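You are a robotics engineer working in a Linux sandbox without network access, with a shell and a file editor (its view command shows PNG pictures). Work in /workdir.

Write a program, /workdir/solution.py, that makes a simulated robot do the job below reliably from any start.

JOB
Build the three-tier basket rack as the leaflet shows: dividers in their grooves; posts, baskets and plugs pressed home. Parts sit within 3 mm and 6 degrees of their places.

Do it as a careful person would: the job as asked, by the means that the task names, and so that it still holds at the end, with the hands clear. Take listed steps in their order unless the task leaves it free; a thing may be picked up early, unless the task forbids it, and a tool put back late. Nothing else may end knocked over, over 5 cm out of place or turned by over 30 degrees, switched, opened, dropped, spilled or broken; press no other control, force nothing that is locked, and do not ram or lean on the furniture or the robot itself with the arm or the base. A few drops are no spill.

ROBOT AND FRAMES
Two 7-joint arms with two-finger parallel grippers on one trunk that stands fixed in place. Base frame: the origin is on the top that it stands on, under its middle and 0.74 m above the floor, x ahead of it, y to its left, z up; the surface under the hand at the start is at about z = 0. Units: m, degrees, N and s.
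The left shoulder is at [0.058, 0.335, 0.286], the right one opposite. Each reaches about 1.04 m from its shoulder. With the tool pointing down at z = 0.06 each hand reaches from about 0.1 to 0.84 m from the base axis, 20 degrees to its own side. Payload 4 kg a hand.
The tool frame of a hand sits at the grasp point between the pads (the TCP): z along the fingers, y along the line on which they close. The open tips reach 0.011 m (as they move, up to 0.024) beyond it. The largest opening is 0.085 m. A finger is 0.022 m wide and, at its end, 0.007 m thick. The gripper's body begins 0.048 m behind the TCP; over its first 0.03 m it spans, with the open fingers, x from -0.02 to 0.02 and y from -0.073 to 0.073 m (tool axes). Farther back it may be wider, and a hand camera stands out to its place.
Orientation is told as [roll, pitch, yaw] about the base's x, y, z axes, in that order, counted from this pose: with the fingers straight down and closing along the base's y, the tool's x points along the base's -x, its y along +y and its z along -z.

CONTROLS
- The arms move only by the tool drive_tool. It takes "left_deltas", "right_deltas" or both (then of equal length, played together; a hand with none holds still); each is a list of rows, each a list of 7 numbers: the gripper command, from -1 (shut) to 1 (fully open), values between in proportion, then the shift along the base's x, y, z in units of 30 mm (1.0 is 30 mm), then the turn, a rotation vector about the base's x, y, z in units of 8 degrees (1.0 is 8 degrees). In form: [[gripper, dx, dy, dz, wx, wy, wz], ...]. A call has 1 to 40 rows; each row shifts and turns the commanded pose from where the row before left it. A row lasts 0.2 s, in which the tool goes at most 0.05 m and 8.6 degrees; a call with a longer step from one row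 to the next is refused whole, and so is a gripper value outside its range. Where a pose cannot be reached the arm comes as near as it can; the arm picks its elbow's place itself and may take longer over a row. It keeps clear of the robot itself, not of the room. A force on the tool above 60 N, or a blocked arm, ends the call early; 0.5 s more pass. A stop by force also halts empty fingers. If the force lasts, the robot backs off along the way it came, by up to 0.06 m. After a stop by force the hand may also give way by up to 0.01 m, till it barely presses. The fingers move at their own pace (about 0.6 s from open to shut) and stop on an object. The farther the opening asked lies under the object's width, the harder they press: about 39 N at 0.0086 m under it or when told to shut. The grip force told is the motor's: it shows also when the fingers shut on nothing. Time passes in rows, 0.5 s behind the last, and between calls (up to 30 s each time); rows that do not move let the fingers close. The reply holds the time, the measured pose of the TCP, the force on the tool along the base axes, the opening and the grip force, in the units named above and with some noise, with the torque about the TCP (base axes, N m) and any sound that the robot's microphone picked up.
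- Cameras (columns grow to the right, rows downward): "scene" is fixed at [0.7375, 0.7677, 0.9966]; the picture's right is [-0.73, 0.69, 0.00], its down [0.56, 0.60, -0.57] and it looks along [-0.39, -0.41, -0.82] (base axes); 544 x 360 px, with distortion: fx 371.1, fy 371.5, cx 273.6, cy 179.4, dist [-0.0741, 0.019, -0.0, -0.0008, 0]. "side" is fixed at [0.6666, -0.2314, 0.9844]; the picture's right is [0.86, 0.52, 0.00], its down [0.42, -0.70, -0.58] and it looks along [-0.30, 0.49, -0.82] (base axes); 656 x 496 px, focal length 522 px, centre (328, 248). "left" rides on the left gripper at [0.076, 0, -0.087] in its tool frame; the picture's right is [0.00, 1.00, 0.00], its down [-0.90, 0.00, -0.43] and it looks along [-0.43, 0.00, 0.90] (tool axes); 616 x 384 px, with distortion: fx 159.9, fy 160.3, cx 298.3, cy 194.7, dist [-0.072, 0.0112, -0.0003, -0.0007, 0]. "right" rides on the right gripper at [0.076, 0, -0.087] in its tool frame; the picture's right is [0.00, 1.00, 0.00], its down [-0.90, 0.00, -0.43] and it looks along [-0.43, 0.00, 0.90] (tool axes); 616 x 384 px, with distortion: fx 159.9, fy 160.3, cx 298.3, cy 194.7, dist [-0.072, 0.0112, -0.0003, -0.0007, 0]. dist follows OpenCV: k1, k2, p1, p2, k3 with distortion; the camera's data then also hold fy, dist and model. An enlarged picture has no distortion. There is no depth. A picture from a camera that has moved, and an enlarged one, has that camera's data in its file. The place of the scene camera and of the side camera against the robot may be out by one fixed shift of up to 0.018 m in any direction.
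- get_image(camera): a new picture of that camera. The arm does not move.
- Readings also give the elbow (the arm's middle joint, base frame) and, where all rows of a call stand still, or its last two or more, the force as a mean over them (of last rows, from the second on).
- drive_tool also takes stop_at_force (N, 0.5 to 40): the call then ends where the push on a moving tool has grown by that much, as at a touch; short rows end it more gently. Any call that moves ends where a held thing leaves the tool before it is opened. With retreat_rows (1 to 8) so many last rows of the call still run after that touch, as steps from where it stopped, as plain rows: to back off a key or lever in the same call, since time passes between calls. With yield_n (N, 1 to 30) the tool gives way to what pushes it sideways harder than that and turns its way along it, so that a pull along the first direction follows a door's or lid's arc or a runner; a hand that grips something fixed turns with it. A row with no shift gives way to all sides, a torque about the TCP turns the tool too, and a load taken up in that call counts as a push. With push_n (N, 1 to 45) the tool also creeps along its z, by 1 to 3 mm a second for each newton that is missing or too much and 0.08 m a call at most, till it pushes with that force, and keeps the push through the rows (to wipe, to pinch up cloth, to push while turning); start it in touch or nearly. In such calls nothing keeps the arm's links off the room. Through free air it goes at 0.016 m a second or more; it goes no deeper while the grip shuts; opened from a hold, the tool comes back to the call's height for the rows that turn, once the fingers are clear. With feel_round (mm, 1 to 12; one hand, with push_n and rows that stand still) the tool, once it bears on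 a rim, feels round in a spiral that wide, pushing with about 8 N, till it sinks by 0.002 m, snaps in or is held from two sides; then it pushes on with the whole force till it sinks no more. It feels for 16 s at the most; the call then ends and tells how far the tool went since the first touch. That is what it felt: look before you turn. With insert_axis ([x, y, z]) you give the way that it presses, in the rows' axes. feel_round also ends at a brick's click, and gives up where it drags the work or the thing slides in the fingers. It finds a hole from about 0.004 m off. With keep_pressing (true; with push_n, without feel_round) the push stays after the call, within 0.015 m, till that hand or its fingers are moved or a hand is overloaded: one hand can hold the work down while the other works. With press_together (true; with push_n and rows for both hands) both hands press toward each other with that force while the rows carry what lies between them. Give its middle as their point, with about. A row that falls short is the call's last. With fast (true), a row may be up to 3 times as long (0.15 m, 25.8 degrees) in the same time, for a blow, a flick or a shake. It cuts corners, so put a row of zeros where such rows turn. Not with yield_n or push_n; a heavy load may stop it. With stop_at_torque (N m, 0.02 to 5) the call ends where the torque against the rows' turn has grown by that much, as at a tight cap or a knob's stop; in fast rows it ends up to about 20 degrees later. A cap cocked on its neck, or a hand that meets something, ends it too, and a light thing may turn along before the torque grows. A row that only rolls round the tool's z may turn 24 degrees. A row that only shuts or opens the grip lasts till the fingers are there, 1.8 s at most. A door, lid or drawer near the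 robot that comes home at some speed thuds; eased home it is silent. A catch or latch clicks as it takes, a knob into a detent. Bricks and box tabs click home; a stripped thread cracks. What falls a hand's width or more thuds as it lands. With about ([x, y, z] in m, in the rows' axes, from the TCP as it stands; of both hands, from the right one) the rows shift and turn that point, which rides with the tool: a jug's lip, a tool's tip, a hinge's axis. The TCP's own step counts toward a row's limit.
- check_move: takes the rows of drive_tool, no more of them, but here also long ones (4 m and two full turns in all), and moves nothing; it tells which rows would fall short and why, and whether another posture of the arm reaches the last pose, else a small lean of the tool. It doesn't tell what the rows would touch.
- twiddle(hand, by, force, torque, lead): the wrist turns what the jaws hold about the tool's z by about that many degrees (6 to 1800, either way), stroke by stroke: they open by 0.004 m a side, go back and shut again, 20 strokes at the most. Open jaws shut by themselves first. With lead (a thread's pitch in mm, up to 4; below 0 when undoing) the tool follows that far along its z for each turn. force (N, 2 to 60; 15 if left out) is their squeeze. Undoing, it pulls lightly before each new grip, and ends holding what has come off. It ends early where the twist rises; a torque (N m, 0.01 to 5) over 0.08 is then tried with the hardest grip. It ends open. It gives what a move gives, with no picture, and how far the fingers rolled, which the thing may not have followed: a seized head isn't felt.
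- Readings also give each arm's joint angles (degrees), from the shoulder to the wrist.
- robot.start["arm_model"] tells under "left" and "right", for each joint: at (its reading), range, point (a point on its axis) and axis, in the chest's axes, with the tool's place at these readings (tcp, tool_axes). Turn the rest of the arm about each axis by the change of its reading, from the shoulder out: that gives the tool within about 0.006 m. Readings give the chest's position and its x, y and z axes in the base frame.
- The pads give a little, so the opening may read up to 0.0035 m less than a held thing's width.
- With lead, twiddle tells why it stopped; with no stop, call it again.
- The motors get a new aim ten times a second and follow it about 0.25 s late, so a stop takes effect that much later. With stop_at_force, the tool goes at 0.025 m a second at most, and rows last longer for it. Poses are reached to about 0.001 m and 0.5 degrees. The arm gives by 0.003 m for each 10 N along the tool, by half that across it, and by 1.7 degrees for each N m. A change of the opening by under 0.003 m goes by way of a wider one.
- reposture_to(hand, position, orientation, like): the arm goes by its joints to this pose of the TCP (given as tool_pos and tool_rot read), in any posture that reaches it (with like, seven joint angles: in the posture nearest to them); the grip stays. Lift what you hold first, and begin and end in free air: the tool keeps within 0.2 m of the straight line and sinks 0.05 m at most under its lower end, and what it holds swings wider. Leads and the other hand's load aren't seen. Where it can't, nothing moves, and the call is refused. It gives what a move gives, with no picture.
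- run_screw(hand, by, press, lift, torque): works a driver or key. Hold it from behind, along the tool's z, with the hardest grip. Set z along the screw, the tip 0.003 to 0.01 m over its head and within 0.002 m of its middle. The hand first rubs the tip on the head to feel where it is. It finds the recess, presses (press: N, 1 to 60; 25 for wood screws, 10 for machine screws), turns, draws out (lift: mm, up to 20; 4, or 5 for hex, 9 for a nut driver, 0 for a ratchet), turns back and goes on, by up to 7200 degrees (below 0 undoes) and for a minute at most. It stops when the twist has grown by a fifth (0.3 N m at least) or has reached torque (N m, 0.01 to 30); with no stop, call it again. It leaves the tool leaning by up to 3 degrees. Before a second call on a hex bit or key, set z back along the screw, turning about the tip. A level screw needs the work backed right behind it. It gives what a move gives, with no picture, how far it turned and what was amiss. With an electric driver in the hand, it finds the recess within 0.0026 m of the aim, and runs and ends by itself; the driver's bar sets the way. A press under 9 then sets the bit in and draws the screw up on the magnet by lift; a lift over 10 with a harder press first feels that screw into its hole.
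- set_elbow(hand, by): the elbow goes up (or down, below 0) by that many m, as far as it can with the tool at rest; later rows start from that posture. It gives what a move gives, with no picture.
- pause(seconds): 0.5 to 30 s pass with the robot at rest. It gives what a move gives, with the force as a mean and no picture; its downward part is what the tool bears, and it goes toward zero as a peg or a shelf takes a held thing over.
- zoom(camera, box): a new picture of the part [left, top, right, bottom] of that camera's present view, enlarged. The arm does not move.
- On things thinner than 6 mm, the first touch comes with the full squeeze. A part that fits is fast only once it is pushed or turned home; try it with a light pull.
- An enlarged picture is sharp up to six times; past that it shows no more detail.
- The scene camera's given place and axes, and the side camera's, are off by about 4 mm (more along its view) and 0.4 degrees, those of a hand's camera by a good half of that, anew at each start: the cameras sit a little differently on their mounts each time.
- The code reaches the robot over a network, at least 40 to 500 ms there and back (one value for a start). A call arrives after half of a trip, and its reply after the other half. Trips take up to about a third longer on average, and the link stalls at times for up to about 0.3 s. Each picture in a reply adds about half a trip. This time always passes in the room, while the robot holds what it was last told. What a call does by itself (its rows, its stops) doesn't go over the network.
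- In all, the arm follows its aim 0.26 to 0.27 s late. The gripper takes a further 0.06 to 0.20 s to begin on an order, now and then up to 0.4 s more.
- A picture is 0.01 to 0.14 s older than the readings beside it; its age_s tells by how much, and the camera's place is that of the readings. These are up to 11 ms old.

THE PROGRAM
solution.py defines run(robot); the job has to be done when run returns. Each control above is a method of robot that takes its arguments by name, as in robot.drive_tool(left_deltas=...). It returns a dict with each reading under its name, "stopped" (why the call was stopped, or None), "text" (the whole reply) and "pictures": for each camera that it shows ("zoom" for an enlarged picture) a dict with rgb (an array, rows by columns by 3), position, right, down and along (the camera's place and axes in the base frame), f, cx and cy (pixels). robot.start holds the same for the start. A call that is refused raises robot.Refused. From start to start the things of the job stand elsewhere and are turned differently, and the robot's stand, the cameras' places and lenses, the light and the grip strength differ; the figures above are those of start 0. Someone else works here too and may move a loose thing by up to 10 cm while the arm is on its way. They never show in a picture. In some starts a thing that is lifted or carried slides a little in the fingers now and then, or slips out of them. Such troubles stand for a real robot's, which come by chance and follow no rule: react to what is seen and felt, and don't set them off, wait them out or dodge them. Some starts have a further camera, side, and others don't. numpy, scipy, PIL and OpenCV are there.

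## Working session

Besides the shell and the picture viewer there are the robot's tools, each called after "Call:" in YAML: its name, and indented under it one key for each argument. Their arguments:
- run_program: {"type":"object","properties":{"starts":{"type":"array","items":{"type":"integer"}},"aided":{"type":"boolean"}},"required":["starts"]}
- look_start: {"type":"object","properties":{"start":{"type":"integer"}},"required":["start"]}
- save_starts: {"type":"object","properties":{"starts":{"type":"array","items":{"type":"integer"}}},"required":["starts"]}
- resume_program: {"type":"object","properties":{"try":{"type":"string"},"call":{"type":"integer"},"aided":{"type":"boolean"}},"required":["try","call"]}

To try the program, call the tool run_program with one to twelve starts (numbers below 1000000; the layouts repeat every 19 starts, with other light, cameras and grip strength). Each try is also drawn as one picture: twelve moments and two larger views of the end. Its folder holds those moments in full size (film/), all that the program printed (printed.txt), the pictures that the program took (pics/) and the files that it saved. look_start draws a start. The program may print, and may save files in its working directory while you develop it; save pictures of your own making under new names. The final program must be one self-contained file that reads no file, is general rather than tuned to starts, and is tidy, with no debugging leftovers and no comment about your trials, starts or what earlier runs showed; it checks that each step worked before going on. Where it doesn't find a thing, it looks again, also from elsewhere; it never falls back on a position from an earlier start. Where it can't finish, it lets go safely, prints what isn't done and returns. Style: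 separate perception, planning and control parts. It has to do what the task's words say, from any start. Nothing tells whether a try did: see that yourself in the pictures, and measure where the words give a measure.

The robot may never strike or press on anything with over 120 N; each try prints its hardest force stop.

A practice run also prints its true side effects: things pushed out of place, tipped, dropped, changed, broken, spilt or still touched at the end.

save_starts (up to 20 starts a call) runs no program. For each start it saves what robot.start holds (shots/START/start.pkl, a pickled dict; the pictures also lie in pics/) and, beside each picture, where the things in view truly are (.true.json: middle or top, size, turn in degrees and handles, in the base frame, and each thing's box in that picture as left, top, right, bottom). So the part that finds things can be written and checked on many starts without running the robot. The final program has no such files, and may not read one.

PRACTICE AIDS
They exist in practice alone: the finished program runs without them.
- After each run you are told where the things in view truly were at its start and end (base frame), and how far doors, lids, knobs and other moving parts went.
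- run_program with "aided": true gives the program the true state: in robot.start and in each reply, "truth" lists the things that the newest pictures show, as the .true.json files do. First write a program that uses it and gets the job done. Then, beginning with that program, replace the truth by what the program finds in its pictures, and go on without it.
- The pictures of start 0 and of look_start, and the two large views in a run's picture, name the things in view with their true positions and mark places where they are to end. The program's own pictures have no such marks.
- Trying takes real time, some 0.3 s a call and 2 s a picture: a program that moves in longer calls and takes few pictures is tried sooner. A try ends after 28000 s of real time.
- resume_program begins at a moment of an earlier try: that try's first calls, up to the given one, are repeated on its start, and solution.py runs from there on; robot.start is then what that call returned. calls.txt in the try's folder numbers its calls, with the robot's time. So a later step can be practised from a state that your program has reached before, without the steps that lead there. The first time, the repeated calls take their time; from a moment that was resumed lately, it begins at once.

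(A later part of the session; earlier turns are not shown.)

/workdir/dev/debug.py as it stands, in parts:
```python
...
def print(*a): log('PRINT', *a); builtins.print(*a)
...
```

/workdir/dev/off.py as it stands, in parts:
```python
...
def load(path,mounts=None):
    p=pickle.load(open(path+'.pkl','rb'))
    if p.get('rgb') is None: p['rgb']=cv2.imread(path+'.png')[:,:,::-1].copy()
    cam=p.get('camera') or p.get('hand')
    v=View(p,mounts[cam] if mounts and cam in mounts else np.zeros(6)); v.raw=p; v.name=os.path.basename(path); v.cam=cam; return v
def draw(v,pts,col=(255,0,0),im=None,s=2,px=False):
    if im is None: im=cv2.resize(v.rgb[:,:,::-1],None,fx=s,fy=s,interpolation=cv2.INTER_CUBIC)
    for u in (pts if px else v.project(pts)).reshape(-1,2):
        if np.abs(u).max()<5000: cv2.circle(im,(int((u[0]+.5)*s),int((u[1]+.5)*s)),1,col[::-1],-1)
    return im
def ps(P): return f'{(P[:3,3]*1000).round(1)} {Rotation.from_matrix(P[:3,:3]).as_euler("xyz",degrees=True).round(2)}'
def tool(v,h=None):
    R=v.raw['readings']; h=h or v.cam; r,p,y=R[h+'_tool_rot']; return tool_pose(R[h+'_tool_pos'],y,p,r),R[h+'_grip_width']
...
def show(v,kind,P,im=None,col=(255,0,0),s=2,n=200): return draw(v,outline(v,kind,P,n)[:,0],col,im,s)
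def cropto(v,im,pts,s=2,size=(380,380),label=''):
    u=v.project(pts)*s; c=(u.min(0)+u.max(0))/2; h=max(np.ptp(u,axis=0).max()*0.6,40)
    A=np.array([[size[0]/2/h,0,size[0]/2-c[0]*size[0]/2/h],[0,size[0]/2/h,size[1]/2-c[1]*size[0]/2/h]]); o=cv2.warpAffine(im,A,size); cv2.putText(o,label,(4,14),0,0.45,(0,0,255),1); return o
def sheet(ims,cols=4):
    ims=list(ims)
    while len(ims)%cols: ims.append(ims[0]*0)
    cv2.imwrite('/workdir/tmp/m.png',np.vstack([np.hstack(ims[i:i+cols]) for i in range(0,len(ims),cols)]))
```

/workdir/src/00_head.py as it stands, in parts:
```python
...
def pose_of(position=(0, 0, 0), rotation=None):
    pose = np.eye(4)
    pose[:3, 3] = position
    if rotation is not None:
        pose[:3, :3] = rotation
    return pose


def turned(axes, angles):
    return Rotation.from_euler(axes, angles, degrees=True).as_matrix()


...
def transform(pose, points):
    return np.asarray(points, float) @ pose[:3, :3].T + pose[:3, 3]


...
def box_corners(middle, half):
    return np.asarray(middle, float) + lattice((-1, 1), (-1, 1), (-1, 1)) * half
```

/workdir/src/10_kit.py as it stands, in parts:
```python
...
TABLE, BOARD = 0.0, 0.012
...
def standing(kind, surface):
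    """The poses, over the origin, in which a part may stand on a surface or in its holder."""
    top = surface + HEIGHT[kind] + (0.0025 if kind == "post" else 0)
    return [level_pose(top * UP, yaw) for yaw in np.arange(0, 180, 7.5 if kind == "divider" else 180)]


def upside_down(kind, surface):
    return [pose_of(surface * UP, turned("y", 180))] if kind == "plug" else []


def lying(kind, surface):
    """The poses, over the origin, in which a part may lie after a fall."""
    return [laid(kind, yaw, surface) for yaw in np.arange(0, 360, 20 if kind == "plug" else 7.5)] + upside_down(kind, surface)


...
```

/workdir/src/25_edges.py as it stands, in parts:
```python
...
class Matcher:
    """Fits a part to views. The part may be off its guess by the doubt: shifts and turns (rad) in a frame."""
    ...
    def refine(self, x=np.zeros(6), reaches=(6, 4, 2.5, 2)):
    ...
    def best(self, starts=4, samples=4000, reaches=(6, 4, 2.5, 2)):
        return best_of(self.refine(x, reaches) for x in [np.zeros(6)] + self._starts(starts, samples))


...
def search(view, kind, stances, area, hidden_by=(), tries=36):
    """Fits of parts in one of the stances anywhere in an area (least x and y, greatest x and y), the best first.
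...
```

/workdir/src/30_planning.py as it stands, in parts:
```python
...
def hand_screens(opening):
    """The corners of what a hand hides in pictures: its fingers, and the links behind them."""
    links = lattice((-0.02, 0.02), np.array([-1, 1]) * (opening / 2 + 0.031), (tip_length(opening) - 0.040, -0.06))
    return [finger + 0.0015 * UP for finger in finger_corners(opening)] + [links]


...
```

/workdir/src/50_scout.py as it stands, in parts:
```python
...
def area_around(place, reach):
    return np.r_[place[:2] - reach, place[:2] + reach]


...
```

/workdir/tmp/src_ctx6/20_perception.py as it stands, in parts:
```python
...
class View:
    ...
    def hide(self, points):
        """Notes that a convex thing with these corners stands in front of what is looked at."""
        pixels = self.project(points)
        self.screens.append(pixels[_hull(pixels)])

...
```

```bash
cd /workdir && tail -22 runs/017_start4/log.txt | sed -E 's/ +/ /g; s/\[ /[/g; s/ \]/]/g; s/ T\[[^]]*\]//; s/err=[^>]*>//; s/STOP:stopped in (row [0-9]+).*/STOP \1/' | cut -c1-150; cat > tmp/v.py <<'EOF'
exec(open('/workdir/dev/off.py').read())
M=pickle.load(open('/workdir/runs/017_start4/mounts.pk','rb'))
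ims=[]
for n,p in ((339,(.475,.243,.012)),(341,(.475,.243,.012)),(343,(.475,.243,.012)),(345,(.475,.243,.012)),(347,(.475,.243,.012)),(400,(.1515,.19,.285)),(307,(.396,.314,.024)),(393,(.1515,.19,.335))):
    v=load(f'/workdir/runs/017_start4/c{n:04d}',M); ims.append(cropto(v,draw(v,np.zeros((0,3))),box_corners(p,(.02,.02,.02)),size=(300,300),label=str(n)))
sheet(ims)
EOF
python tmp/v.py; cat src/25_edges.py
```

```text
#397 t=1045.0 l drive g=-0.05 d=[0. 0. 0.] -> [0.1517, 0.1901, 0.3118] [-0.4, 0.4, 89.9] F[-0.2, -0.3, -1.2] w=0.0401 
#398 t=1046.6 l drive g=-0.05 d=[0. 0. 50.] -> [0.1502, 0.1909, 0.3536] [-0.1, 0.1, 89.9] F[-0.4, 0.1, 0.2] w=0.0401 
#399 t=1048.8 l repos  [0.1499, 0.1825, 0.4213] [-0.2, -21.9, 80.1] F[0.3, -0.5, -0.1] w=0.0401 
#400 zoom left inspect
 TRUE short post [0.152, 0.19, 0.218] yaw 30.0 tilt 0
 TRUE domed plug [0.283, 0.41, 0.283] yaw 31.0 tilt 0
 @best plug 0.40 [150.7 190.3 295.6] [0.1 0.1 90.] d=[0.1 0.7 0.5] [0.2 -0. 0.] foot=[-0.8 0.1 0.5] (0.3s)
 @inspect plug off [0.8 0.5] (0.6s)
#401 t=1050.9 l drive g=-1.00 d=[0. 0. 0.] -> [0.1498, 0.1823, 0.4211] [-0.2, -21.8, 80.1] F[0.2, 0.1, -0.3] w=0.0 
#402 t=1053.0 l repos  [0.1472, 0.191, 0.3542] [0.1, -0.2, 90.0] F[0.8, -0.1, 0.1] w=0.0 
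#403 t=1055.4 l drive g=-1.00 d=[0. 0. -39.5] stop=3 -> [0.1474, 0.1903, 0.3278] [0.1, -0.2, 90.0] F[-0.4, 0.1, 1.2] w=0.0 STOP row 9
#404 t=1057.2 l drive g=-1.00 d=[0. 0. 0.] push=14 -> [0.1476, 0.1899, 0.3268] [-0.1, 0.2, 89.9] F[-1.6, 0.8, 12.4] w=0.0 
#405 t=1059.1 l drive g=-1.00 d=[0. 0. 55.] -> [0.1466, 0.1903, 0.3764] [-0.1, 0.2, 89.9] F[-0.1, 0.5, 1.2] w=0.0 
 @press height 7.7 (0.3s)
#406 t=1061.1 l repos  [0.1496, 0.1822, 0.4215] [0.0, -22.0, 80.0] F[0.2, 0.5, -0.4] w=0.0 
#407 zoom left inspect
 @best plug 0.44 [151.3 190.6 296.1] [0.6 0.3 90.] d=[0.4 0.1 1.] [0.7 0.2 0.] foot=[-0.4 0.3 1.] (0.3s)
 @inspect plug off [0.5 1.] (0.6s)
#408 t=1064.5 l repos  [0.3003, 0.21, 0.4059] [-1.7, -14.5, 126.4] F[0.0, 0.1, -0.4] w=0.0 
#409 t=1067.1 l repos  [0.4227, 0.3951, 0.3855] [-1.2, -7.4, 173.1] F[0.4, 0.0, 0.7] w=0.0 
#410 t=1069.8 l repos  [0.3696, 0.6803, 0.3596] [0.0, -0.1, -140.3] F[0.0, 0.7, 0.2] w=0.0 
PRINT The rack is built.
# --- Posts, plugs and dividers: found and measured by their outlines ---

def _lathe(*profile):
    angles = np.arange(36) * np.pi / 18
    return np.array([(r * np.cos(a), r * np.sin(a), z) for r, z in profile for a in angles])


def _plate(*corners):
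    return np.array([(i * x, j * 0.0012, z) for x, z in corners for i in (-1, 1) for j in (-1, 1)])


def _slot(x):
    half = ((-0.0028, 0.0086), (-0.0014, 0.0103), (0.0014, 0.0103), (0.0028, 0.0086))
    return np.array([(x + i * dx, 0, -0.031 + i * dz) for i in (1, -1) for dx, dz in half])


# Each part as convex pieces, and the marks on it: closed lines, with the sides from which they are seen.
PIECES = {
    "post": [_lathe((0.00745, 0), (0.00845, -0.002), (0.00845, -0.0933)),
             _lathe((0.00665, -0.0933), (0.00665, -0.103), (0.0054, -0.105))],
    "plug": [_lathe((0.0087, 0), (0.0101, -0.0028), (0.0101, -0.0117)),
             _lathe((0.0066, -0.0117), (0.0066, -0.0203), (0.0051, -0.023))],
    "divider": [_plate((0.0613, -0.013), (0.0572, -0.0455), (0.0545, -0.049)), _plate((0.014, 0), (0.0195, -0.013))],
}
MARKS = {
    "post": [(_lathe((0.00645, 0)), [(0, 0, 1)])],
    "plug": [],
    "divider": [(_slot(x), [(0, 1, 0), (0, -1, 0)]) for x in (np.arange(8) - 3.5) * 0.0126],
}


def outline(view, kind, pose, count, whole=False):
    """About so many points (base frame) on the edges that a part shows, each with a second one farther along its edge.
    Unless the whole is asked for, points outside the picture or behind its screens are left out."""
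    loops = []
    for piece in PIECES[kind]:
        points = transform(pose, piece)
        loops.append(points[_hull(view.project(points))])
    eye = transform(inverse(pose), view.pose[:3, 3])
    marks = [transform(pose, line) for line, faces in MARKS[kind] if (np.array(faces) @ unit(eye - line[0])).max() > 0.35]
    corners = [view.project(loop) for loop in loops + marks]
    lengths = [np.linalg.norm(np.roll(loop, -1, 0) - loop, axis=1) + 1e-9 for loop in corners]
    spacing = sum(map(np.sum, lengths)) / count
    in_front = (0, 1) if kind == "divider" else (int(eye[2] < PIECES[kind][0][:, 2].min()),)
    pairs = []
    for i, (loop, length) in enumerate(zip(loops + marks, lengths)):
        ends = np.cumsum(length)
        along = np.arange(spacing / 2, ends[-1], spacing)
        k = np.searchsorted(ends, along)
        sides = (np.roll(loop, -1, 0) - loop)[k]
        spots = loop[k] + (1 - (ends[k] - along) / length[k])[:, None] * sides
        pixels = view.project(spots)
        shown = whole | view.shows(spots)
        for j in in_front if i < len(loops) else ():
            shown &= (j == i) | ~_inside(pixels, corners[j], 1.0)
        pairs.append(np.stack([spots, spots + 0.001 * unit(sides)], 1)[shown])
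    return np.concatenate(pairs)


def in_picture(view, pairs):
    """The pixels of an outline's points, and the normals of its edges there."""
    pixels = view.project(pairs)
    return pixels[..., 0, :], unit((pixels[..., 1, :] - pixels[..., 0, :])[..., ::-1] * (1, -1))


def edge_image(view, blur):
    """For each pixel: twice the direction of its edge as a vector no longer than 1, and the edge's strength."""
    if blur not in view.edges:
        rgb = cv2.GaussianBlur(view.rgb.astype(np.float32), (0, 0), blur)
        total = rgb.sum(2, keepdims=True) + 45
        tones = np.concatenate([np.log(total), rgb @ np.float32([[4, -2], [0, 4], [-4, -2]]) / total], 2)
        gx, gy = (cv2.Sobel(tones, -1, *order, scale=blur / 8) for order in ((1, 0), (0, 1)))
        xx, yy, xy = (gx * gx).sum(2), (gy * gy).sum(2), (gx * gy).sum(2)
        floor = 0.012 ** 2 + 4 * np.median(xx + yy)
        view.edges[blur] = np.dstack([(xx - yy) / (xx + yy + floor), 2 * xy / (xx + yy + floor), np.sqrt(xx + yy)]).astype(np.float32)
    return view.edges[blur]


def _doubled(normals):
    return np.stack([normals[..., 0] ** 2 - normals[..., 1] ** 2, 2 * normals[..., 0] * normals[..., 1]], -1)


def _agreement(view, blur, pixels, normals):
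    """How well edges with these normals lie at each set of pixels: 1 at best, 0 by chance."""
    return (sample(edge_image(view, blur), pixels)[..., :2] * _doubled(normals)).sum(-1).mean(-1)


def _blur_for(view, place, length):
    """The blur (px) that evens out so many m at a place."""
    pixels = length * view.focal[0] / np.linalg.norm(place - view.pose[:3, 3])
    return float(2.0 ** np.clip(np.round(np.log2(pixels)), 0, 3))


def _nearest_edges(view, pixels, normals, reach):
    """For each pixel, how far along its normal the best edge lies, and how clear that edge is (0 to 1)."""
    steps = np.arange(-reach - 0.5, reach + 0.6, 0.5)
    found = sample(edge_image(view, 1.0), pixels[:, None] + steps[:, None] * normals[:, None])
    clear, strength = (found[..., :2] * _doubled(normals)[:, None]).sum(-1)[:, 1:-1], found[..., 2]
    before, here, after = strength[:, :-2], strength[:, 1:-1], strength[:, 2:]
    merit = np.maximum(clear, 0) * here ** 0.3 * ((here >= before) & (here > after)) / (1 + (steps[1:-1] / reach) ** 2)
    at = np.arange(len(pixels)), merit.argmax(1)
    bend = np.maximum(2 * here[at] - before[at] - after[at], 1e-9)
    return steps[1:-1][at[1]] + np.clip(0.25 * (after[at] - before[at]) / bend, -0.5, 0.5), np.where(merit[at] > 0, clear[at], 0)


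@dataclass
class Fit:
    """A pose that fits a part's outline; support is the share of the outline that was seen there."""
    pose: np.ndarray
    support: float
    merit: float


class Matcher:
    """Fits a part to views. The part may be off its guess by the doubt: shifts and turns (rad) in a frame."""

    def __init__(self, views, kind, guess, doubt, frame=None):
        self.views, self.kind, self.doubt = views, kind, np.array(doubt, float)
        self.frame = pose_of(middle_of(kind, guess)) if frame is None else frame
        self.local = inverse(self.frame) @ guess

    def _pose(self, x):
        return nudged(self.frame, x * self.doubt) @ self.local

    def _outlines(self, x, count):
        """The views that show the part at x, each with its outline there."""
        outlines = [(view, outline(view, self.kind, self._pose(x), count)) for view in self.views]
        return [(view, pairs) for view, pairs in outlines if len(pairs) > count / 4]

    def _edges(self, x, reach):
        """For the outlines at x: the gaps (px) to the pictures' edges, how clear those are, and how x changes the gaps."""
        nearby = [self._pose(x + step) @ inverse(self._pose(x)) for step in 0.01 * np.eye(6)]
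        for view, pairs in self._outlines(x, 140):
            pixels, normals = in_picture(view, pairs)
            moves = np.stack([view.project(transform(other, pairs[:, 0])) - pixels for other in nearby], 2) / 0.01
            yield *_nearest_edges(view, pixels, normals, reach), np.einsum("pkd,pk->pd", moves, normals)

    def _starts(self, count, samples):
        """Places within the doubt where the blurred edges agree best, some way apart."""
        tries = np.random.default_rng(0).uniform(-2.2, 2.2, (samples, 6)) * np.linspace(0, 1, samples)[:, None] ** 0.25
        steps = tries * self.doubt
        turns = self.frame[:3, :3] @ Rotation.from_rotvec(steps[:, 3:]).as_matrix()
        scores, shifts = -0.01 * (tries ** 2 * (self.doubt > 0)).sum(1), []
        for view, pairs in self._outlines(np.zeros(6), 70):
            moved = transform(inverse(self.frame), pairs) @ turns.transpose(0, 2, 1)[:, None]
            pixels, normals = in_picture(view, moved + transform(self.frame, steps[:, :3])[:, None, None])
            blur = _blur_for(view, self.frame[:3, 3], 0.12 * self.doubt[:3].max())
            scores = scores + _agreement(view, blur, pixels, normals) / len(self.views)
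            shifts.append(((pixels - pixels[0]) * normals[0]).sum(2) / blur)
        starts = []
        while shifts and len(starts) < count and np.isfinite(scores.max()):
            best = scores.argmax()
            starts.append(tries[best])
            scores[np.hstack([shift - shift[best] for shift in shifts]).std(1) < 1.2] = -np.inf
        return starts

    def refine(self, x=np.zeros(6), reaches=(6, 4, 2.5, 2)):
        for reach in reaches:
            rows = list(self._edges(x, reach))
            if not rows:
                return Fit(self._pose(x), 0.0, 0.0)
            gaps, clear, slopes = (np.concatenate(column) for column in zip(*rows))
            step = np.zeros(6)
            for width in (reach / 1.5, reach / 2.5, reach / 3.5, reach / 3.5):
                weights = 0.3 * clear / (1 + ((gaps - slopes @ step) / width) ** 2) ** 2
                step = np.linalg.solve((slopes.T * weights) @ slopes + np.eye(6), slopes.T @ (weights * gaps) - x)
            x = x + step
        support = float(np.mean(clear * np.exp(-0.5 * ((gaps - slopes @ step) / 0.9) ** 2)))
        return Fit(self._pose(x), support, support - 0.01 * float(x @ x))

    def best(self, starts=4, samples=4000, reaches=(6, 4, 2.5, 2)):
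        return best_of(self.refine(x, reaches) for x in [np.zeros(6)] + self._starts(starts, samples))


def best_of(fits):
    return max(fits, key=lambda fit: fit.merit)


# Points that show a part's own colour.
SKINS = {
    "post": lattice((0,), (0,), np.linspace(-0.085, -0.012, 9)),
    "plug": lattice((-0.004, 0, 0.004), (-0.004, 0, 0.004), (-0.004,)),
    "divider": np.vstack([lattice(np.linspace(-0.05, 0.05, 9), (0,), (-0.016,)), lattice((-0.008, 0, 0.008), (0,), (-0.005,))]),
}


def paleness(view):
    """1 where a pixel is white or grey, 0 where it is coloured or black."""
    rgb = cv2.GaussianBlur(view.rgb.astype(np.float32), (0, 0), 0.7)
    total = rgb.sum(2) + 20
    tint = np.hypot((rgb[..., 0] - rgb[..., 2]) / total - 0.02, 1.3 * (rgb @ np.float32([-1, 2, -1])) / total)
    return (np.clip((0.21 - tint) / 0.07, 0, 1) * np.clip((total - 70) / 50, 0, 1)).astype(np.float32)


def _edge_on(view, kind, pose):
    return kind == "divider" and abs(unit(view.pose[:3, 3] - pose[:3, 3]) @ pose[:3, 1]) < 0.2


def _wood_round(view, kind, pose):
    """The share of a part's outline that has something warmer in colour than the part beside it."""
    def warmth(pixels):
        rgb = sample(view.rgb, pixels[None])[0].astype(float)
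        return (rgb[:, 0] - rgb[:, 2]) / (rgb.sum(1) + 20)

    pixels, normals = in_picture(view, outline(view, kind, pose, 200))
    own = np.median(warmth(view.project(transform(pose, SKINS[kind]))))
    return np.mean(np.maximum(warmth(pixels + 3 * normals), warmth(pixels - 3 * normals)) > own + 0.05) if len(pixels) else 0.0


def _looks_right(view, kind, pose, pale):
    """Whether the picture has the part's colour at the pose. A divider that stands on the board also has wood round it,
    and a plug's top is no darker than what is round it."""
    on_board = lean_of(pose) < 35 and pose[2, 3] < BOARD + HEIGHT[kind] + 0.005
    if _edge_on(view, kind, pose) or (kind == "divider" and on_board and _wood_round(view, kind, pose) < 0.66):
        return False
    pixels = view.project(transform(pose, SKINS[kind]))[None]
    if kind == "plug" and lean_of(pose) < 35:
        light = view.rgb.sum(2, dtype=np.float32)
        around = view.project(transform(pose, _lathe((0.017, -0.006))))[None]
        if np.median(sample(light, pixels)) < 0.85 * np.median(sample(light, around)):
            return False
    return sample(pale, pixels).mean() > 0.45


def _peaks(view, kind, stances, area, pale):
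    """Poses at which the outline agrees with the picture better than nearby, the best first."""
    tile, grain = 0.072, 0.003
    low, high = np.array(area[:2]), np.array(area[2:])
    counts = np.ceil((high - low) / tile).astype(int)
    size = (high - low) / counts
    spots = [np.linspace(-side / 2, side / 2, 1 + int(np.ceil(side / grain))) for side in size]
    shifts, peaks = lattice(*spots, (0,)), []
    for cell, stance in itertools.product(lattice(*map(range, counts)), stances):
        pose = shifted(stance, (*(low + (cell + 0.5) * size), 0))
        if _edge_on(view, kind, pose) or not view.sees(pose[:3, 3] + shifts[::37]).any():
            continue
        likely = np.flatnonzero(sample(pale, view.project(transform(pose, SKINS[kind]) + shifts[:, None])).mean(1) > 0.35)
        if len(likely):
            pairs = outline(view, kind, pose, 60, whole=True)
            scores = np.zeros((len(spots[0]), len(spots[1])), np.float32)
            scores.flat[likely] = _agreement(view, _blur_for(view, pose[:3, 3], 0.0016),
                                             view.project(pairs[:, 0] + shifts[likely, None]), in_picture(view, pairs)[1])
            tops = np.flatnonzero((scores > 0.22) & (scores == cv2.dilate(scores, np.ones((5, 5), np.uint8))))
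            peaks += [(scores.flat[i], shifted(pose, shifts[i])) for i in tops]
    return [pose for _, pose in sorted(peaks, key=lambda peak: -peak[0])]


def doubt_for(kind, pose):
    """How far a loose part may be from where a search puts it: shifts and turns (rad) in the base's axes."""
    if lean_of(pose) > 35:
        return (0.004, 0.004, 0.007, 0.06, 0.06, 0.15 if kind == "plug" else 0.07)
    return (0.003, 0.003, 0.0007, 0, 0, 0.06 * (kind == "divider"))


def search(view, kind, stances, area, hidden_by=(), tries=36):
    """Fits of parts in one of the stances anywhere in an area (least x and y, greatest x and y), the best first.
    Places in line with the parts of hidden_by are left out."""
    pale = paleness(view)
    covers = [view.project(transform(part.pose, BASKET_HULL) if part.kind == "basket"
                           else corners_of(part.kind, part.pose, -0.001)) for part in hidden_by]
    covers = [cover[_hull(cover)] for cover in covers]
    tried, fits = [], []
    for pose in _peaks(view, kind, stances, area, pale):
        middle = middle_of(kind, pose)
        if (sum(np.linalg.norm(middle - other) < 0.022 for other in tried) >= (8 if lean_of(pose) > 35 else 3)
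                or any(_inside(view.project(middle[None]), cover, 0.0)[0] for cover in covers)):
            continue
        tried.append(middle)
        fit = Matcher([view], kind, pose, doubt_for(kind, pose)).refine(reaches=(3 * _blur_for(view, middle, 0.0012), 5, 3, 2))
        if view.shows(transform(fit.pose, SKINS[kind])).mean() > 0.6 and _looks_right(view, kind, fit.pose, pale):
            fits.append(fit)
        if len(tried) == tries:
            break
    return distinct(kind, fits)


def distinct(kind, fits):
    """The best fit at each place, the best first."""
    kept = []
    for fit in sorted(fits, key=lambda fit: -fit.merit):
        if all(np.linalg.norm(middle_of(kind, fit.pose) - middle_of(kind, other.pose)) > 0.022 for other in kept):
            kept.append(fit)
    return kept


def agreed_on(kind, fits):
    """The poses on which fits from several pictures agree, the surest first."""
    def weight(fit):
        return sum(other.support * np.exp(-0.5 * (gap_between(fit.pose, other.pose) / 0.007) ** 2)
                   for other in fits if other.support > 0.38)

    return [fit.pose for fit in distinct(kind, [replace(fit, merit=weight(fit)) for fit in fits]) if fit.merit > 0.82]


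def pin_down(views, kind, pose):
    """The best fit in all views of a part that the first shows at about this pose.
    From one view neither its distance nor its lean is known, and its ends look much alike."""
    middle, length = middle_of(kind, pose), pose[:3, 0 if kind == "divider" else 2]
    ray = unit(views[0].pose[:3, 3] - middle)
    across = unit(np.cross(ray, length))
    frame = pose_of(middle + 0.012 * ray, np.column_stack([np.cross(across, ray), across, ray]))
    doubt = (0.004, 0.003, 0.013, 0.3, 0.25, 0.03) if kind == "divider" else (0.006, 0.001, 0.013, 0, 0.4, 0.02)
    rough = Matcher(views, kind, shifted(pose, 0.012 * ray), doubt, frame).best(8, 12000, (12, 8, 5, 3, 2)).pose
    guesses = [rough, rough @ pose_of((0, 0, -0.062 if kind == "divider" else -HEIGHT[kind]), turned("x", 180))]
    if kind == "plug":
        guesses += [shifted(stance, middle_of(kind, rough) - middle_of(kind, stance)) for stance in standing(kind, 0) + lying(kind, 0)[::2]]
    swing = 0.15 if kind == "plug" else 0.06
    return best_of(Matcher(views, kind, guess, (0.003, 0.003, 0.003, swing, swing, swing)).best(3) for guess in guesses)


def looks_right_in(views, kind, pose):
    return np.mean([_looks_right(view, kind, pose, paleness(view)) for view in views]) >= 0.5


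def settled(kind, pose):
    """A fitted pose, made upright if it nearly is; a lying post's or plug's with its x pointing down."""
    if lean_of(pose) < {"plug": 12, "post": 3, "divider": 3}[kind]:
        return level_pose(pose[:3, 3], yaw_of(pose))
    if kind == "divider" or abs(pose[2, 2]) > 0.97:
        return pose
    side = unit(np.cross(UP, pose[:3, 2]))
    return pose_of(pose[:3, 3], np.column_stack([np.cross(side, pose[:3, 2]), side, pose[:3, 2]]))


def find_basket(views, colour, tops):
    """The pose of a basket that a picture shows as a whole, with its top at about one of the heights, or None."""
    sightings = [sight_basket(view, colour, guess, FREE, 30)
                 for view in views for top in tops for guess in basket_outlines(view, colour, top)]
    sightings = [sighting for sighting in sightings if sighting and rim_agrees(sighting.view, colour, sighting.pose)]
    return at_rest(max(sightings, key=lambda sighting: len(sighting.holes)).pose, tops) if sightings else None


def at_rest(pose, tops):
    """A basket's pose, made level at the nearest of the heights if it is close to that."""
    top = min(tops, key=lambda top: abs(top - pose[2, 3]))
    return level_pose((*pose[:2, 3], top), yaw_of(pose)) if lean_of(pose) < 2.5 and abs(top - pose[2, 3]) < 0.008 else pose


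def fit_on_points(pose, local, points):
    """The pose shifted and turned in the level so that its local points come nearest to the points."""
    def misfit(x):
        return (transform(nudged(pose, (x[0], x[1], 0, 0, 0, x[2])), local) - points)[:, :2].ravel() * 1000

    x = least_squares(misfit, np.zeros(3), x_scale=0.001).x
    return nudged(pose, (x[0], x[1], 0, 0, 0, x[2]))
```

View /workdir/tmp/m.png

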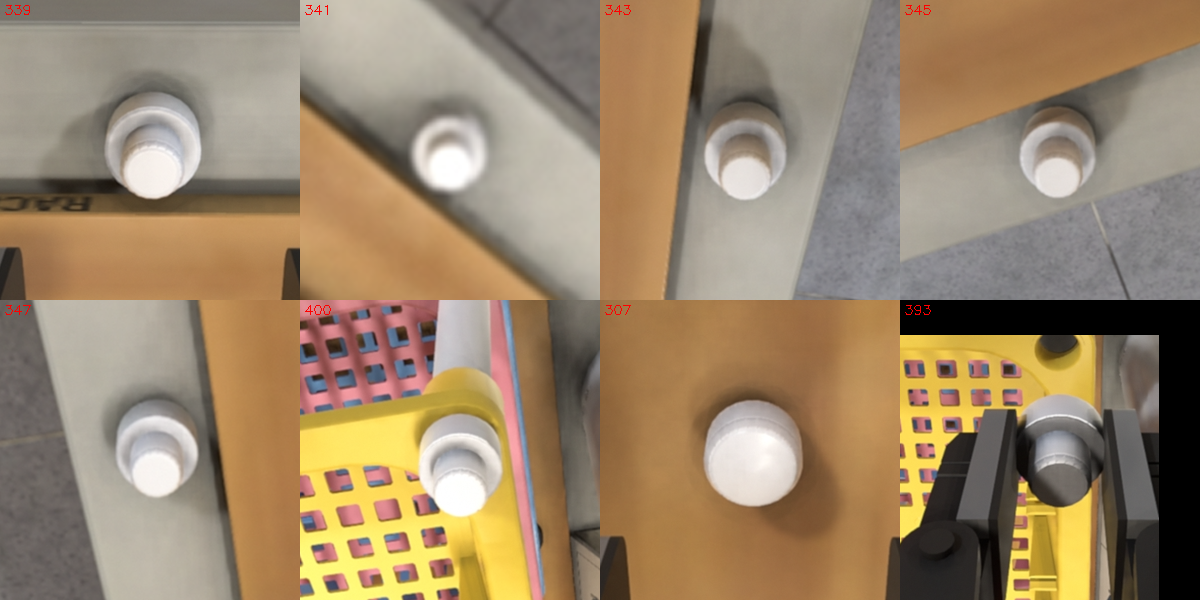

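```bash
cd /workdir && cat > tmp/v.py <<'EOF'
exec(open('/workdir/dev/off.py').read())
M=pickle.load(open('/workdir/runs/017_start4/mounts.pk','rb'))
def L(n):
    v=load(f'/workdir/runs/017_start4/c{n:04d}',M); T,w=tool(v)
    for c in hand_screens(w): v.hide(transform(T,c))
    return v
V=[L(n) for n in (341,343,345,347)]
down=pose_of((.474,.243,0.001),turned('y',180)); up=pose_of((.475,.2435,.0179))
ims=[]
for g in (down,up):
    f=Matcher(V,'plug',g,(0.003,0.003,0.003,.15,.15,.15)).best(3); print(ps(f.pose),f.support,f.merit,[round(Matcher([v],'plug',f.pose,(1e-4,)*6).refine().support,2) for v in V])
    ims+=[cropto(v,show(v,'plug',f.pose,s=4,n=100),box_corners((.475,.243,.012),(.013,.013,.013)),s=4,size=(300,300)) for v in V]
sheet(ims)
for st in (standing('plug',BOARD)+standing('plug',TABLE),upside_down('plug',BOARD),upside_down('plug',TABLE),lying('plug',BOARD)):
    print([(round(f.support,2),ps(f.pose)) for f in search(V[0],'plug',st,area_around(np.array([.475,.243]),0.02))[:1]])
EOF
python tmp/v.py
```

```text
[474.9 243.2   3.2] [ 179.86   -0.71 -179.11] 0.5332114503357127 0.5261184223049438 [0.45, 0.74, 0.73, 0.25]
[475.  243.5  17.9] [-2.04  0.21 -1.32] 0.5817552904905562 0.5807772909688922 [0.61, 0.68, 0.65, 0.42]
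[(0.69, '[475.6 244.5  23. ] [0. 0. 0.]')]
[(0.52, '[476.5 245.3  11.8] [-179.7    -0.23 -180.  ]')]
[(0.57, '[472.6 241.7  -0.2] [-178.73    0.1   179.85]')]
[(0.55, '[480.2 250.7  22.4] [-0.81 89.3  58.11]')]
```

View /workdir/tmp/m.png

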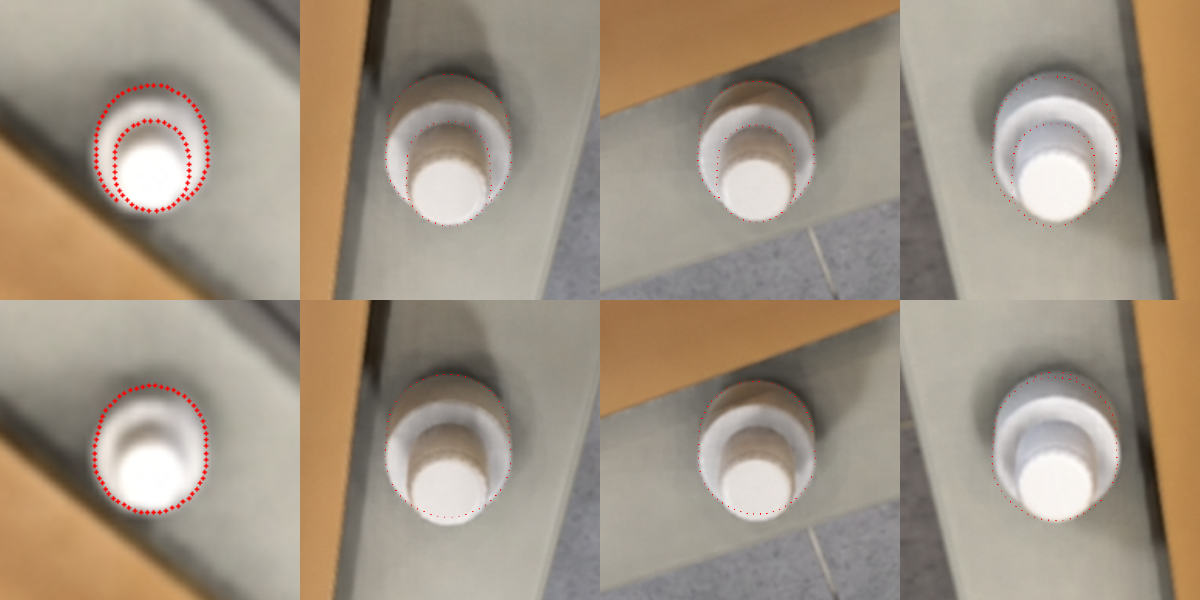

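```bash
cd /workdir && wc -l src/*.py dev/* 2>/dev/null | tail -40 && cat src/00_head.py src/10_kit.py
```

```text
   116 src/00_head.py
   156 src/10_kit.py
   265 src/20_perception.py
   347 src/25_edges.py
   585 src/30_planning.py
   210 src/40_control.py
   236 src/50_scout.py
   309 src/60_job.py
     5 dev/build
   100 dev/debug.py
    57 dev/drops.py
   124 dev/e1.py
   153 dev/e2.py
     7 dev/ed.py
     3 dev/ev
    91 dev/fake.py
    12 dev/fake2.py
    44 dev/geo1.py
    38 dev/geo2.py
    33 dev/geo3.py
    16 dev/geo4.py
    10 dev/geo5.py
    46 dev/kin.py
    34 dev/kin_only.py
     3 dev/lg
    11 dev/lg2
    63 dev/lib0.py
     5 dev/mm
    41 dev/off.py
    48 dev/plancase.py
    21 dev/s1.py
     7 dev/tags
    63 dev/xb.py
  3259 total
"""Builds the three-tier basket rack.

The parts of this file, in order: the kit's measures, perception, planning, control and the job.
Poses are 4 x 4 matrices in the base frame; lengths are in m, angles in degrees unless named otherwise.
"""
import heapq
import itertools
from collections import Counter
from contextlib import contextmanager
from copy import copy
from dataclasses import dataclass, field, replace

import cv2
import numpy as np
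from scipy.optimize import least_squares
from scipy.spatial.transform import Rotation

HANDS = ("left", "right")
UP = np.array([0.0, 0.0, 1.0])


class Trouble(Exception):
    """A step did not work."""


class Lost(Trouble):
    """A part is not where it was thought to be; it may be round the place."""

    def __init__(self, part, what, place=None):
        super().__init__(f"the {part.name} {what}")
        self.part, self.place = part, part.pose[:3, 3] if place is None else place


class Hopeless(Exception):
    """The job cannot go on."""


# ======================================================================================
# Poses
# ======================================================================================

def pose_of(position=(0, 0, 0), rotation=None):
    pose = np.eye(4)
    pose[:3, 3] = position
    if rotation is not None:
        pose[:3, :3] = rotation
    return pose


def turned(axes, angles):
    return Rotation.from_euler(axes, angles, degrees=True).as_matrix()


def level_pose(position, yaw=0.0):
    return pose_of(position, turned("z", yaw))


FINGERS_DOWN = np.diag([-1.0, 1.0, -1.0])


def tool_pose(position, yaw=0.0, pitch=0.0, roll=0.0):
    return pose_of(position, turned("xyz", [roll, pitch, yaw]) @ FINGERS_DOWN)


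def shifted(pose, shift):
    moved = pose.copy()
    moved[..., :3, 3] += shift
    return moved


def inverse(pose):
    return np.linalg.inv(pose)


def transform(pose, points):
    return np.asarray(points, float) @ pose[:3, :3].T + pose[:3, 3]


def nudged(pose, step):
    """The pose after a shift and a rotation vector (rad), both in its own axes."""
    return pose @ pose_of(step[:3], Rotation.from_rotvec(step[3:6]).as_matrix())


def yaw_of(pose):
    return bearing_of(pose[:3, 0])


def lean_of(pose):
    return np.degrees(np.arccos(np.clip(pose[2, 2], -1, 1)))


def angle_between(a, b):
    return np.degrees(Rotation.from_matrix(a[:3, :3].T @ b[:3, :3]).magnitude())


def gap_between(a, b):
    return np.linalg.norm(a[:3, 3] - b[:3, 3])


def unit(vectors):
    vectors = np.asarray(vectors, float)
    return vectors / np.maximum(np.linalg.norm(vectors, axis=-1, keepdims=True), 1e-12)


def bearing_of(direction):
    return np.degrees(np.arctan2(direction[1], direction[0]))


def lattice(*axes):
    return np.array(list(itertools.product(*axes)), float)


def box_corners(middle, half):
    return np.asarray(middle, float) + lattice((-1, 1), (-1, 1), (-1, 1)) * half


# ======================================================================================
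# The kit. Each part's frame sits in the middle of its top, z up, x along its long side.
# ======================================================================================

TABLE, BOARD = 0.0, 0.012
BLUE_TOP = BOARD + 0.060
RIM = (0.114, 0.068)
BASKET_HEIGHT = 0.048
SOCKETS = lattice((-0.110, 0.110), (-0.066, 0.066), (0,))
TIER = 0.105
POST_LENGTH, POST_RADIUS, SPIGOT = 0.105, 0.0085, 0.012
DIVIDER_HEIGHT = 0.049
PLUG_HEIGHT, PLUG_RADIUS, PLUG_DOME = 0.023, 0.010, 0.0125
HEIGHT = {"basket": BASKET_HEIGHT, "post": POST_LENGTH, "divider": DIVIDER_HEIGHT, "plug": PLUG_HEIGHT}
COUNT = {"basket": 3, "post": 8, "divider": 4, "plug": 4}

# Room that the arms keep out of, as boxes (pose, half sizes, rounding): the pole between the arms and the walls;
# and, counted from the blue basket, the leaflet that leans behind the kit and the empty strip in front of it.
ROOM = [(pose_of((0, 0, 0.5)), (0.01, 0.01, 0.5), 0.05), (pose_of((-0.73, 0, 0)), (0.5, 2, 2), 0), (pose_of((0, 1.5, 0)), (2, 0.5, 2), 0)]
ROUND_KIT = [(pose_of((-0.183, 0.31, 0.068), turned("y", -25)), (0.01, 0.22, 0.16), 0),
             (pose_of((0.182, -0.115, -0.053)), (0.013, 0.086, 0.007), 0)]

# Solids as rounded boxes: middle, half sizes, rounding.
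SOLIDS = {
    "basket": [((0, s * 0.071, -0.026), (0.115, 0.007, 0.022), 0) for s in (-1, 1)]
    + [((s * 0.115, 0, -0.024), (0.007, 0.078, 0.024), 0) for s in (-1, 1)]
    + [((0, 0, -0.046), (0.110, 0.066, 0.002), 0)],
    "post": [((0, 0, -POST_LENGTH / 2), (0, 0, POST_LENGTH / 2 - 0.006), POST_RADIUS)],
    "divider": [((0, 0, -0.031), (0.061, 0.0012, 0.018), 0), ((0, 0, -0.007), (0.018, 0.0012, 0.007), 0)],
    "plug": [((0, 0, -PLUG_HEIGHT / 2), (0, 0, 0.003), PLUG_RADIUS)],
    "leg": [((0, 0, -0.030), (0, 0, 0.020), 0.009), ((0, 0, -0.056), (0.008, 0.008, 0), 0.006)],
    "post holder": [((0, 0, -0.101), (0.014, 0.024, 0.006), 0.001)],
    "divider holder": [((0, 0, -0.040), (0.027, 0.008, 0.009), 0)],
    "ground": [((0, 0, -0.05), (1.5, 1.5, 0.05), 0)],
}


def _balls(points, radius):
    return np.column_stack([points, np.full(len(points), radius)])


# The same solids as balls (x, y, z, radius), for a part that is carried.
BALLS = {
    "basket": np.vstack([
        _balls(lattice(np.linspace(-0.114, 0.114, 13), (-0.070, 0.070), (-0.008,)), 0.008),
        _balls(lattice((-0.114, 0.114), np.linspace(-0.05, 0.05, 6), (-0.008,)), 0.008),
        _balls(lattice(np.linspace(-0.099, 0.099, 11), np.linspace(-0.055, 0.055, 6), (-0.040,)), 0.008)]),
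    "post": _balls(lattice((0,), (0,), np.linspace(-0.097, -0.008, 9)), POST_RADIUS),
    "divider": _balls(lattice(np.linspace(-0.057, 0.057, 11), (0,), (-0.045, -0.031, -0.017)), 0.004),
    "plug": _balls(lattice((0,), (0,), (-0.009, -0.014)), 0.009),
}


@dataclass(eq=False)
class Part:
    kind: str
    pose: np.ndarray
    colour: str = ""
    fitted: bool = False
    examined: bool = False

    @property
    def name(self):
        return f"{self.colour} {self.kind}".strip()

    @property
    def fallen(self):
        return lean_of(self.pose) > 35


def symmetries_of(kind):
    return np.array([level_pose((0, 0, 0), yaw) for yaw in range(0, 360, 15 if kind in ("post", "plug") else 180)])


def turned_like(kind, pose, other):
    """Of the poses that are the same for the part, the one nearest to another."""
    return min(pose @ symmetries_of(kind), key=lambda option: angle_between(option, other))


def misplacement(kind, pose, seat):
    """The most that a part is off a seat to the side, and the most that it is too high or too low."""
    marks = {"basket": SOCKETS, "divider": lattice((-0.055, 0.055), (0,), (-0.013, -0.045))}.get(kind, [(0, 0, 0), -HEIGHT[kind] * UP])
    misses = transform(turned_like(kind, pose, seat), marks) - transform(seat, marks)
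    return np.linalg.norm(misses[:, :2], axis=1).max(), np.abs(misses[:, 2]).max()


def is_home(kind, pose, seat):
    return np.less(misplacement(kind, pose, seat), (0.0045, 0.0025)).all()


def has_entered(kind, pose, seat):
    return np.less(misplacement(kind, pose, seat), (0.006, 0.009)).all()


def middle_of(kind, pose):
    return transform(pose, (0, 0, -HEIGHT[kind] / 2))


def corners_of(kind, pose, margin=0.0):
    """The corners of the boxes that hold a part."""
    return transform(pose, np.vstack([box_corners(middle, np.add(half, rounding + margin)) for middle, half, rounding in SOLIDS[kind]]))


def laid(kind, yaw, surface):
    """The pose of a part that lies over the origin: a divider on its face, another with its x down."""
    rotation = turned("z", yaw) @ turned("x" if kind == "divider" else "y", 90)
    rise = {"post": POST_RADIUS, "plug": PLUG_RADIUS, "divider": 0.0012}[kind]
    return pose_of((surface + rise) * UP + rotation[:, 2] * HEIGHT[kind] / 2, rotation)


def standing(kind, surface):
    """The poses, over the origin, in which a part may stand on a surface or in its holder."""
    top = surface + HEIGHT[kind] + (0.0025 if kind == "post" else 0)
    return [level_pose(top * UP, yaw) for yaw in np.arange(0, 180, 7.5 if kind == "divider" else 180)]


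def upside_down(kind, surface):
    return [pose_of(surface * UP, turned("y", 180))] if kind == "plug" else []


def lying(kind, surface):
    """The poses, over the origin, in which a part may lie after a fall."""
    return [laid(kind, yaw, surface) for yaw in np.arange(0, 360, 20 if kind == "plug" else 7.5)] + upside_down(kind, surface)


@dataclass(eq=False)
class Slot:
    """A part's place in the frame of the basket that bears it; the part that is in it, and whether that is known to be home."""
    kind: str
    base: str
    pose: np.ndarray
    colour: str = ""
    part: Part = None
    done: bool = False

    @property
    def name(self):
        return f"{self.colour} {self.kind} on the {self.base} basket".strip()


def leaflet():
    """The leaflet's steps after the first, which stands built; the slots of a step have no order."""
    def dividers(base, *places):
        return [Slot("divider", base, level_pose((x, 0, 0.004), 90)) for x in places]

    def corners(kind, base, rise):
        return [Slot(kind, base, pose_of(socket + rise * UP)) for socket in SOCKETS]

    def basket(colour, base):
        return [Slot("basket", base, pose_of(TIER * UP), colour)]

    return [dividers("blue", -0.040, 0.040), corners("post", "blue", POST_LENGTH - SPIGOT), basket("pink", "blue"),
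            dividers("pink", 0), corners("post", "pink", POST_LENGTH - SPIGOT), basket("yellow", "pink"),
            dividers("yellow", 0), corners("plug", "yellow", PLUG_DOME)]
```

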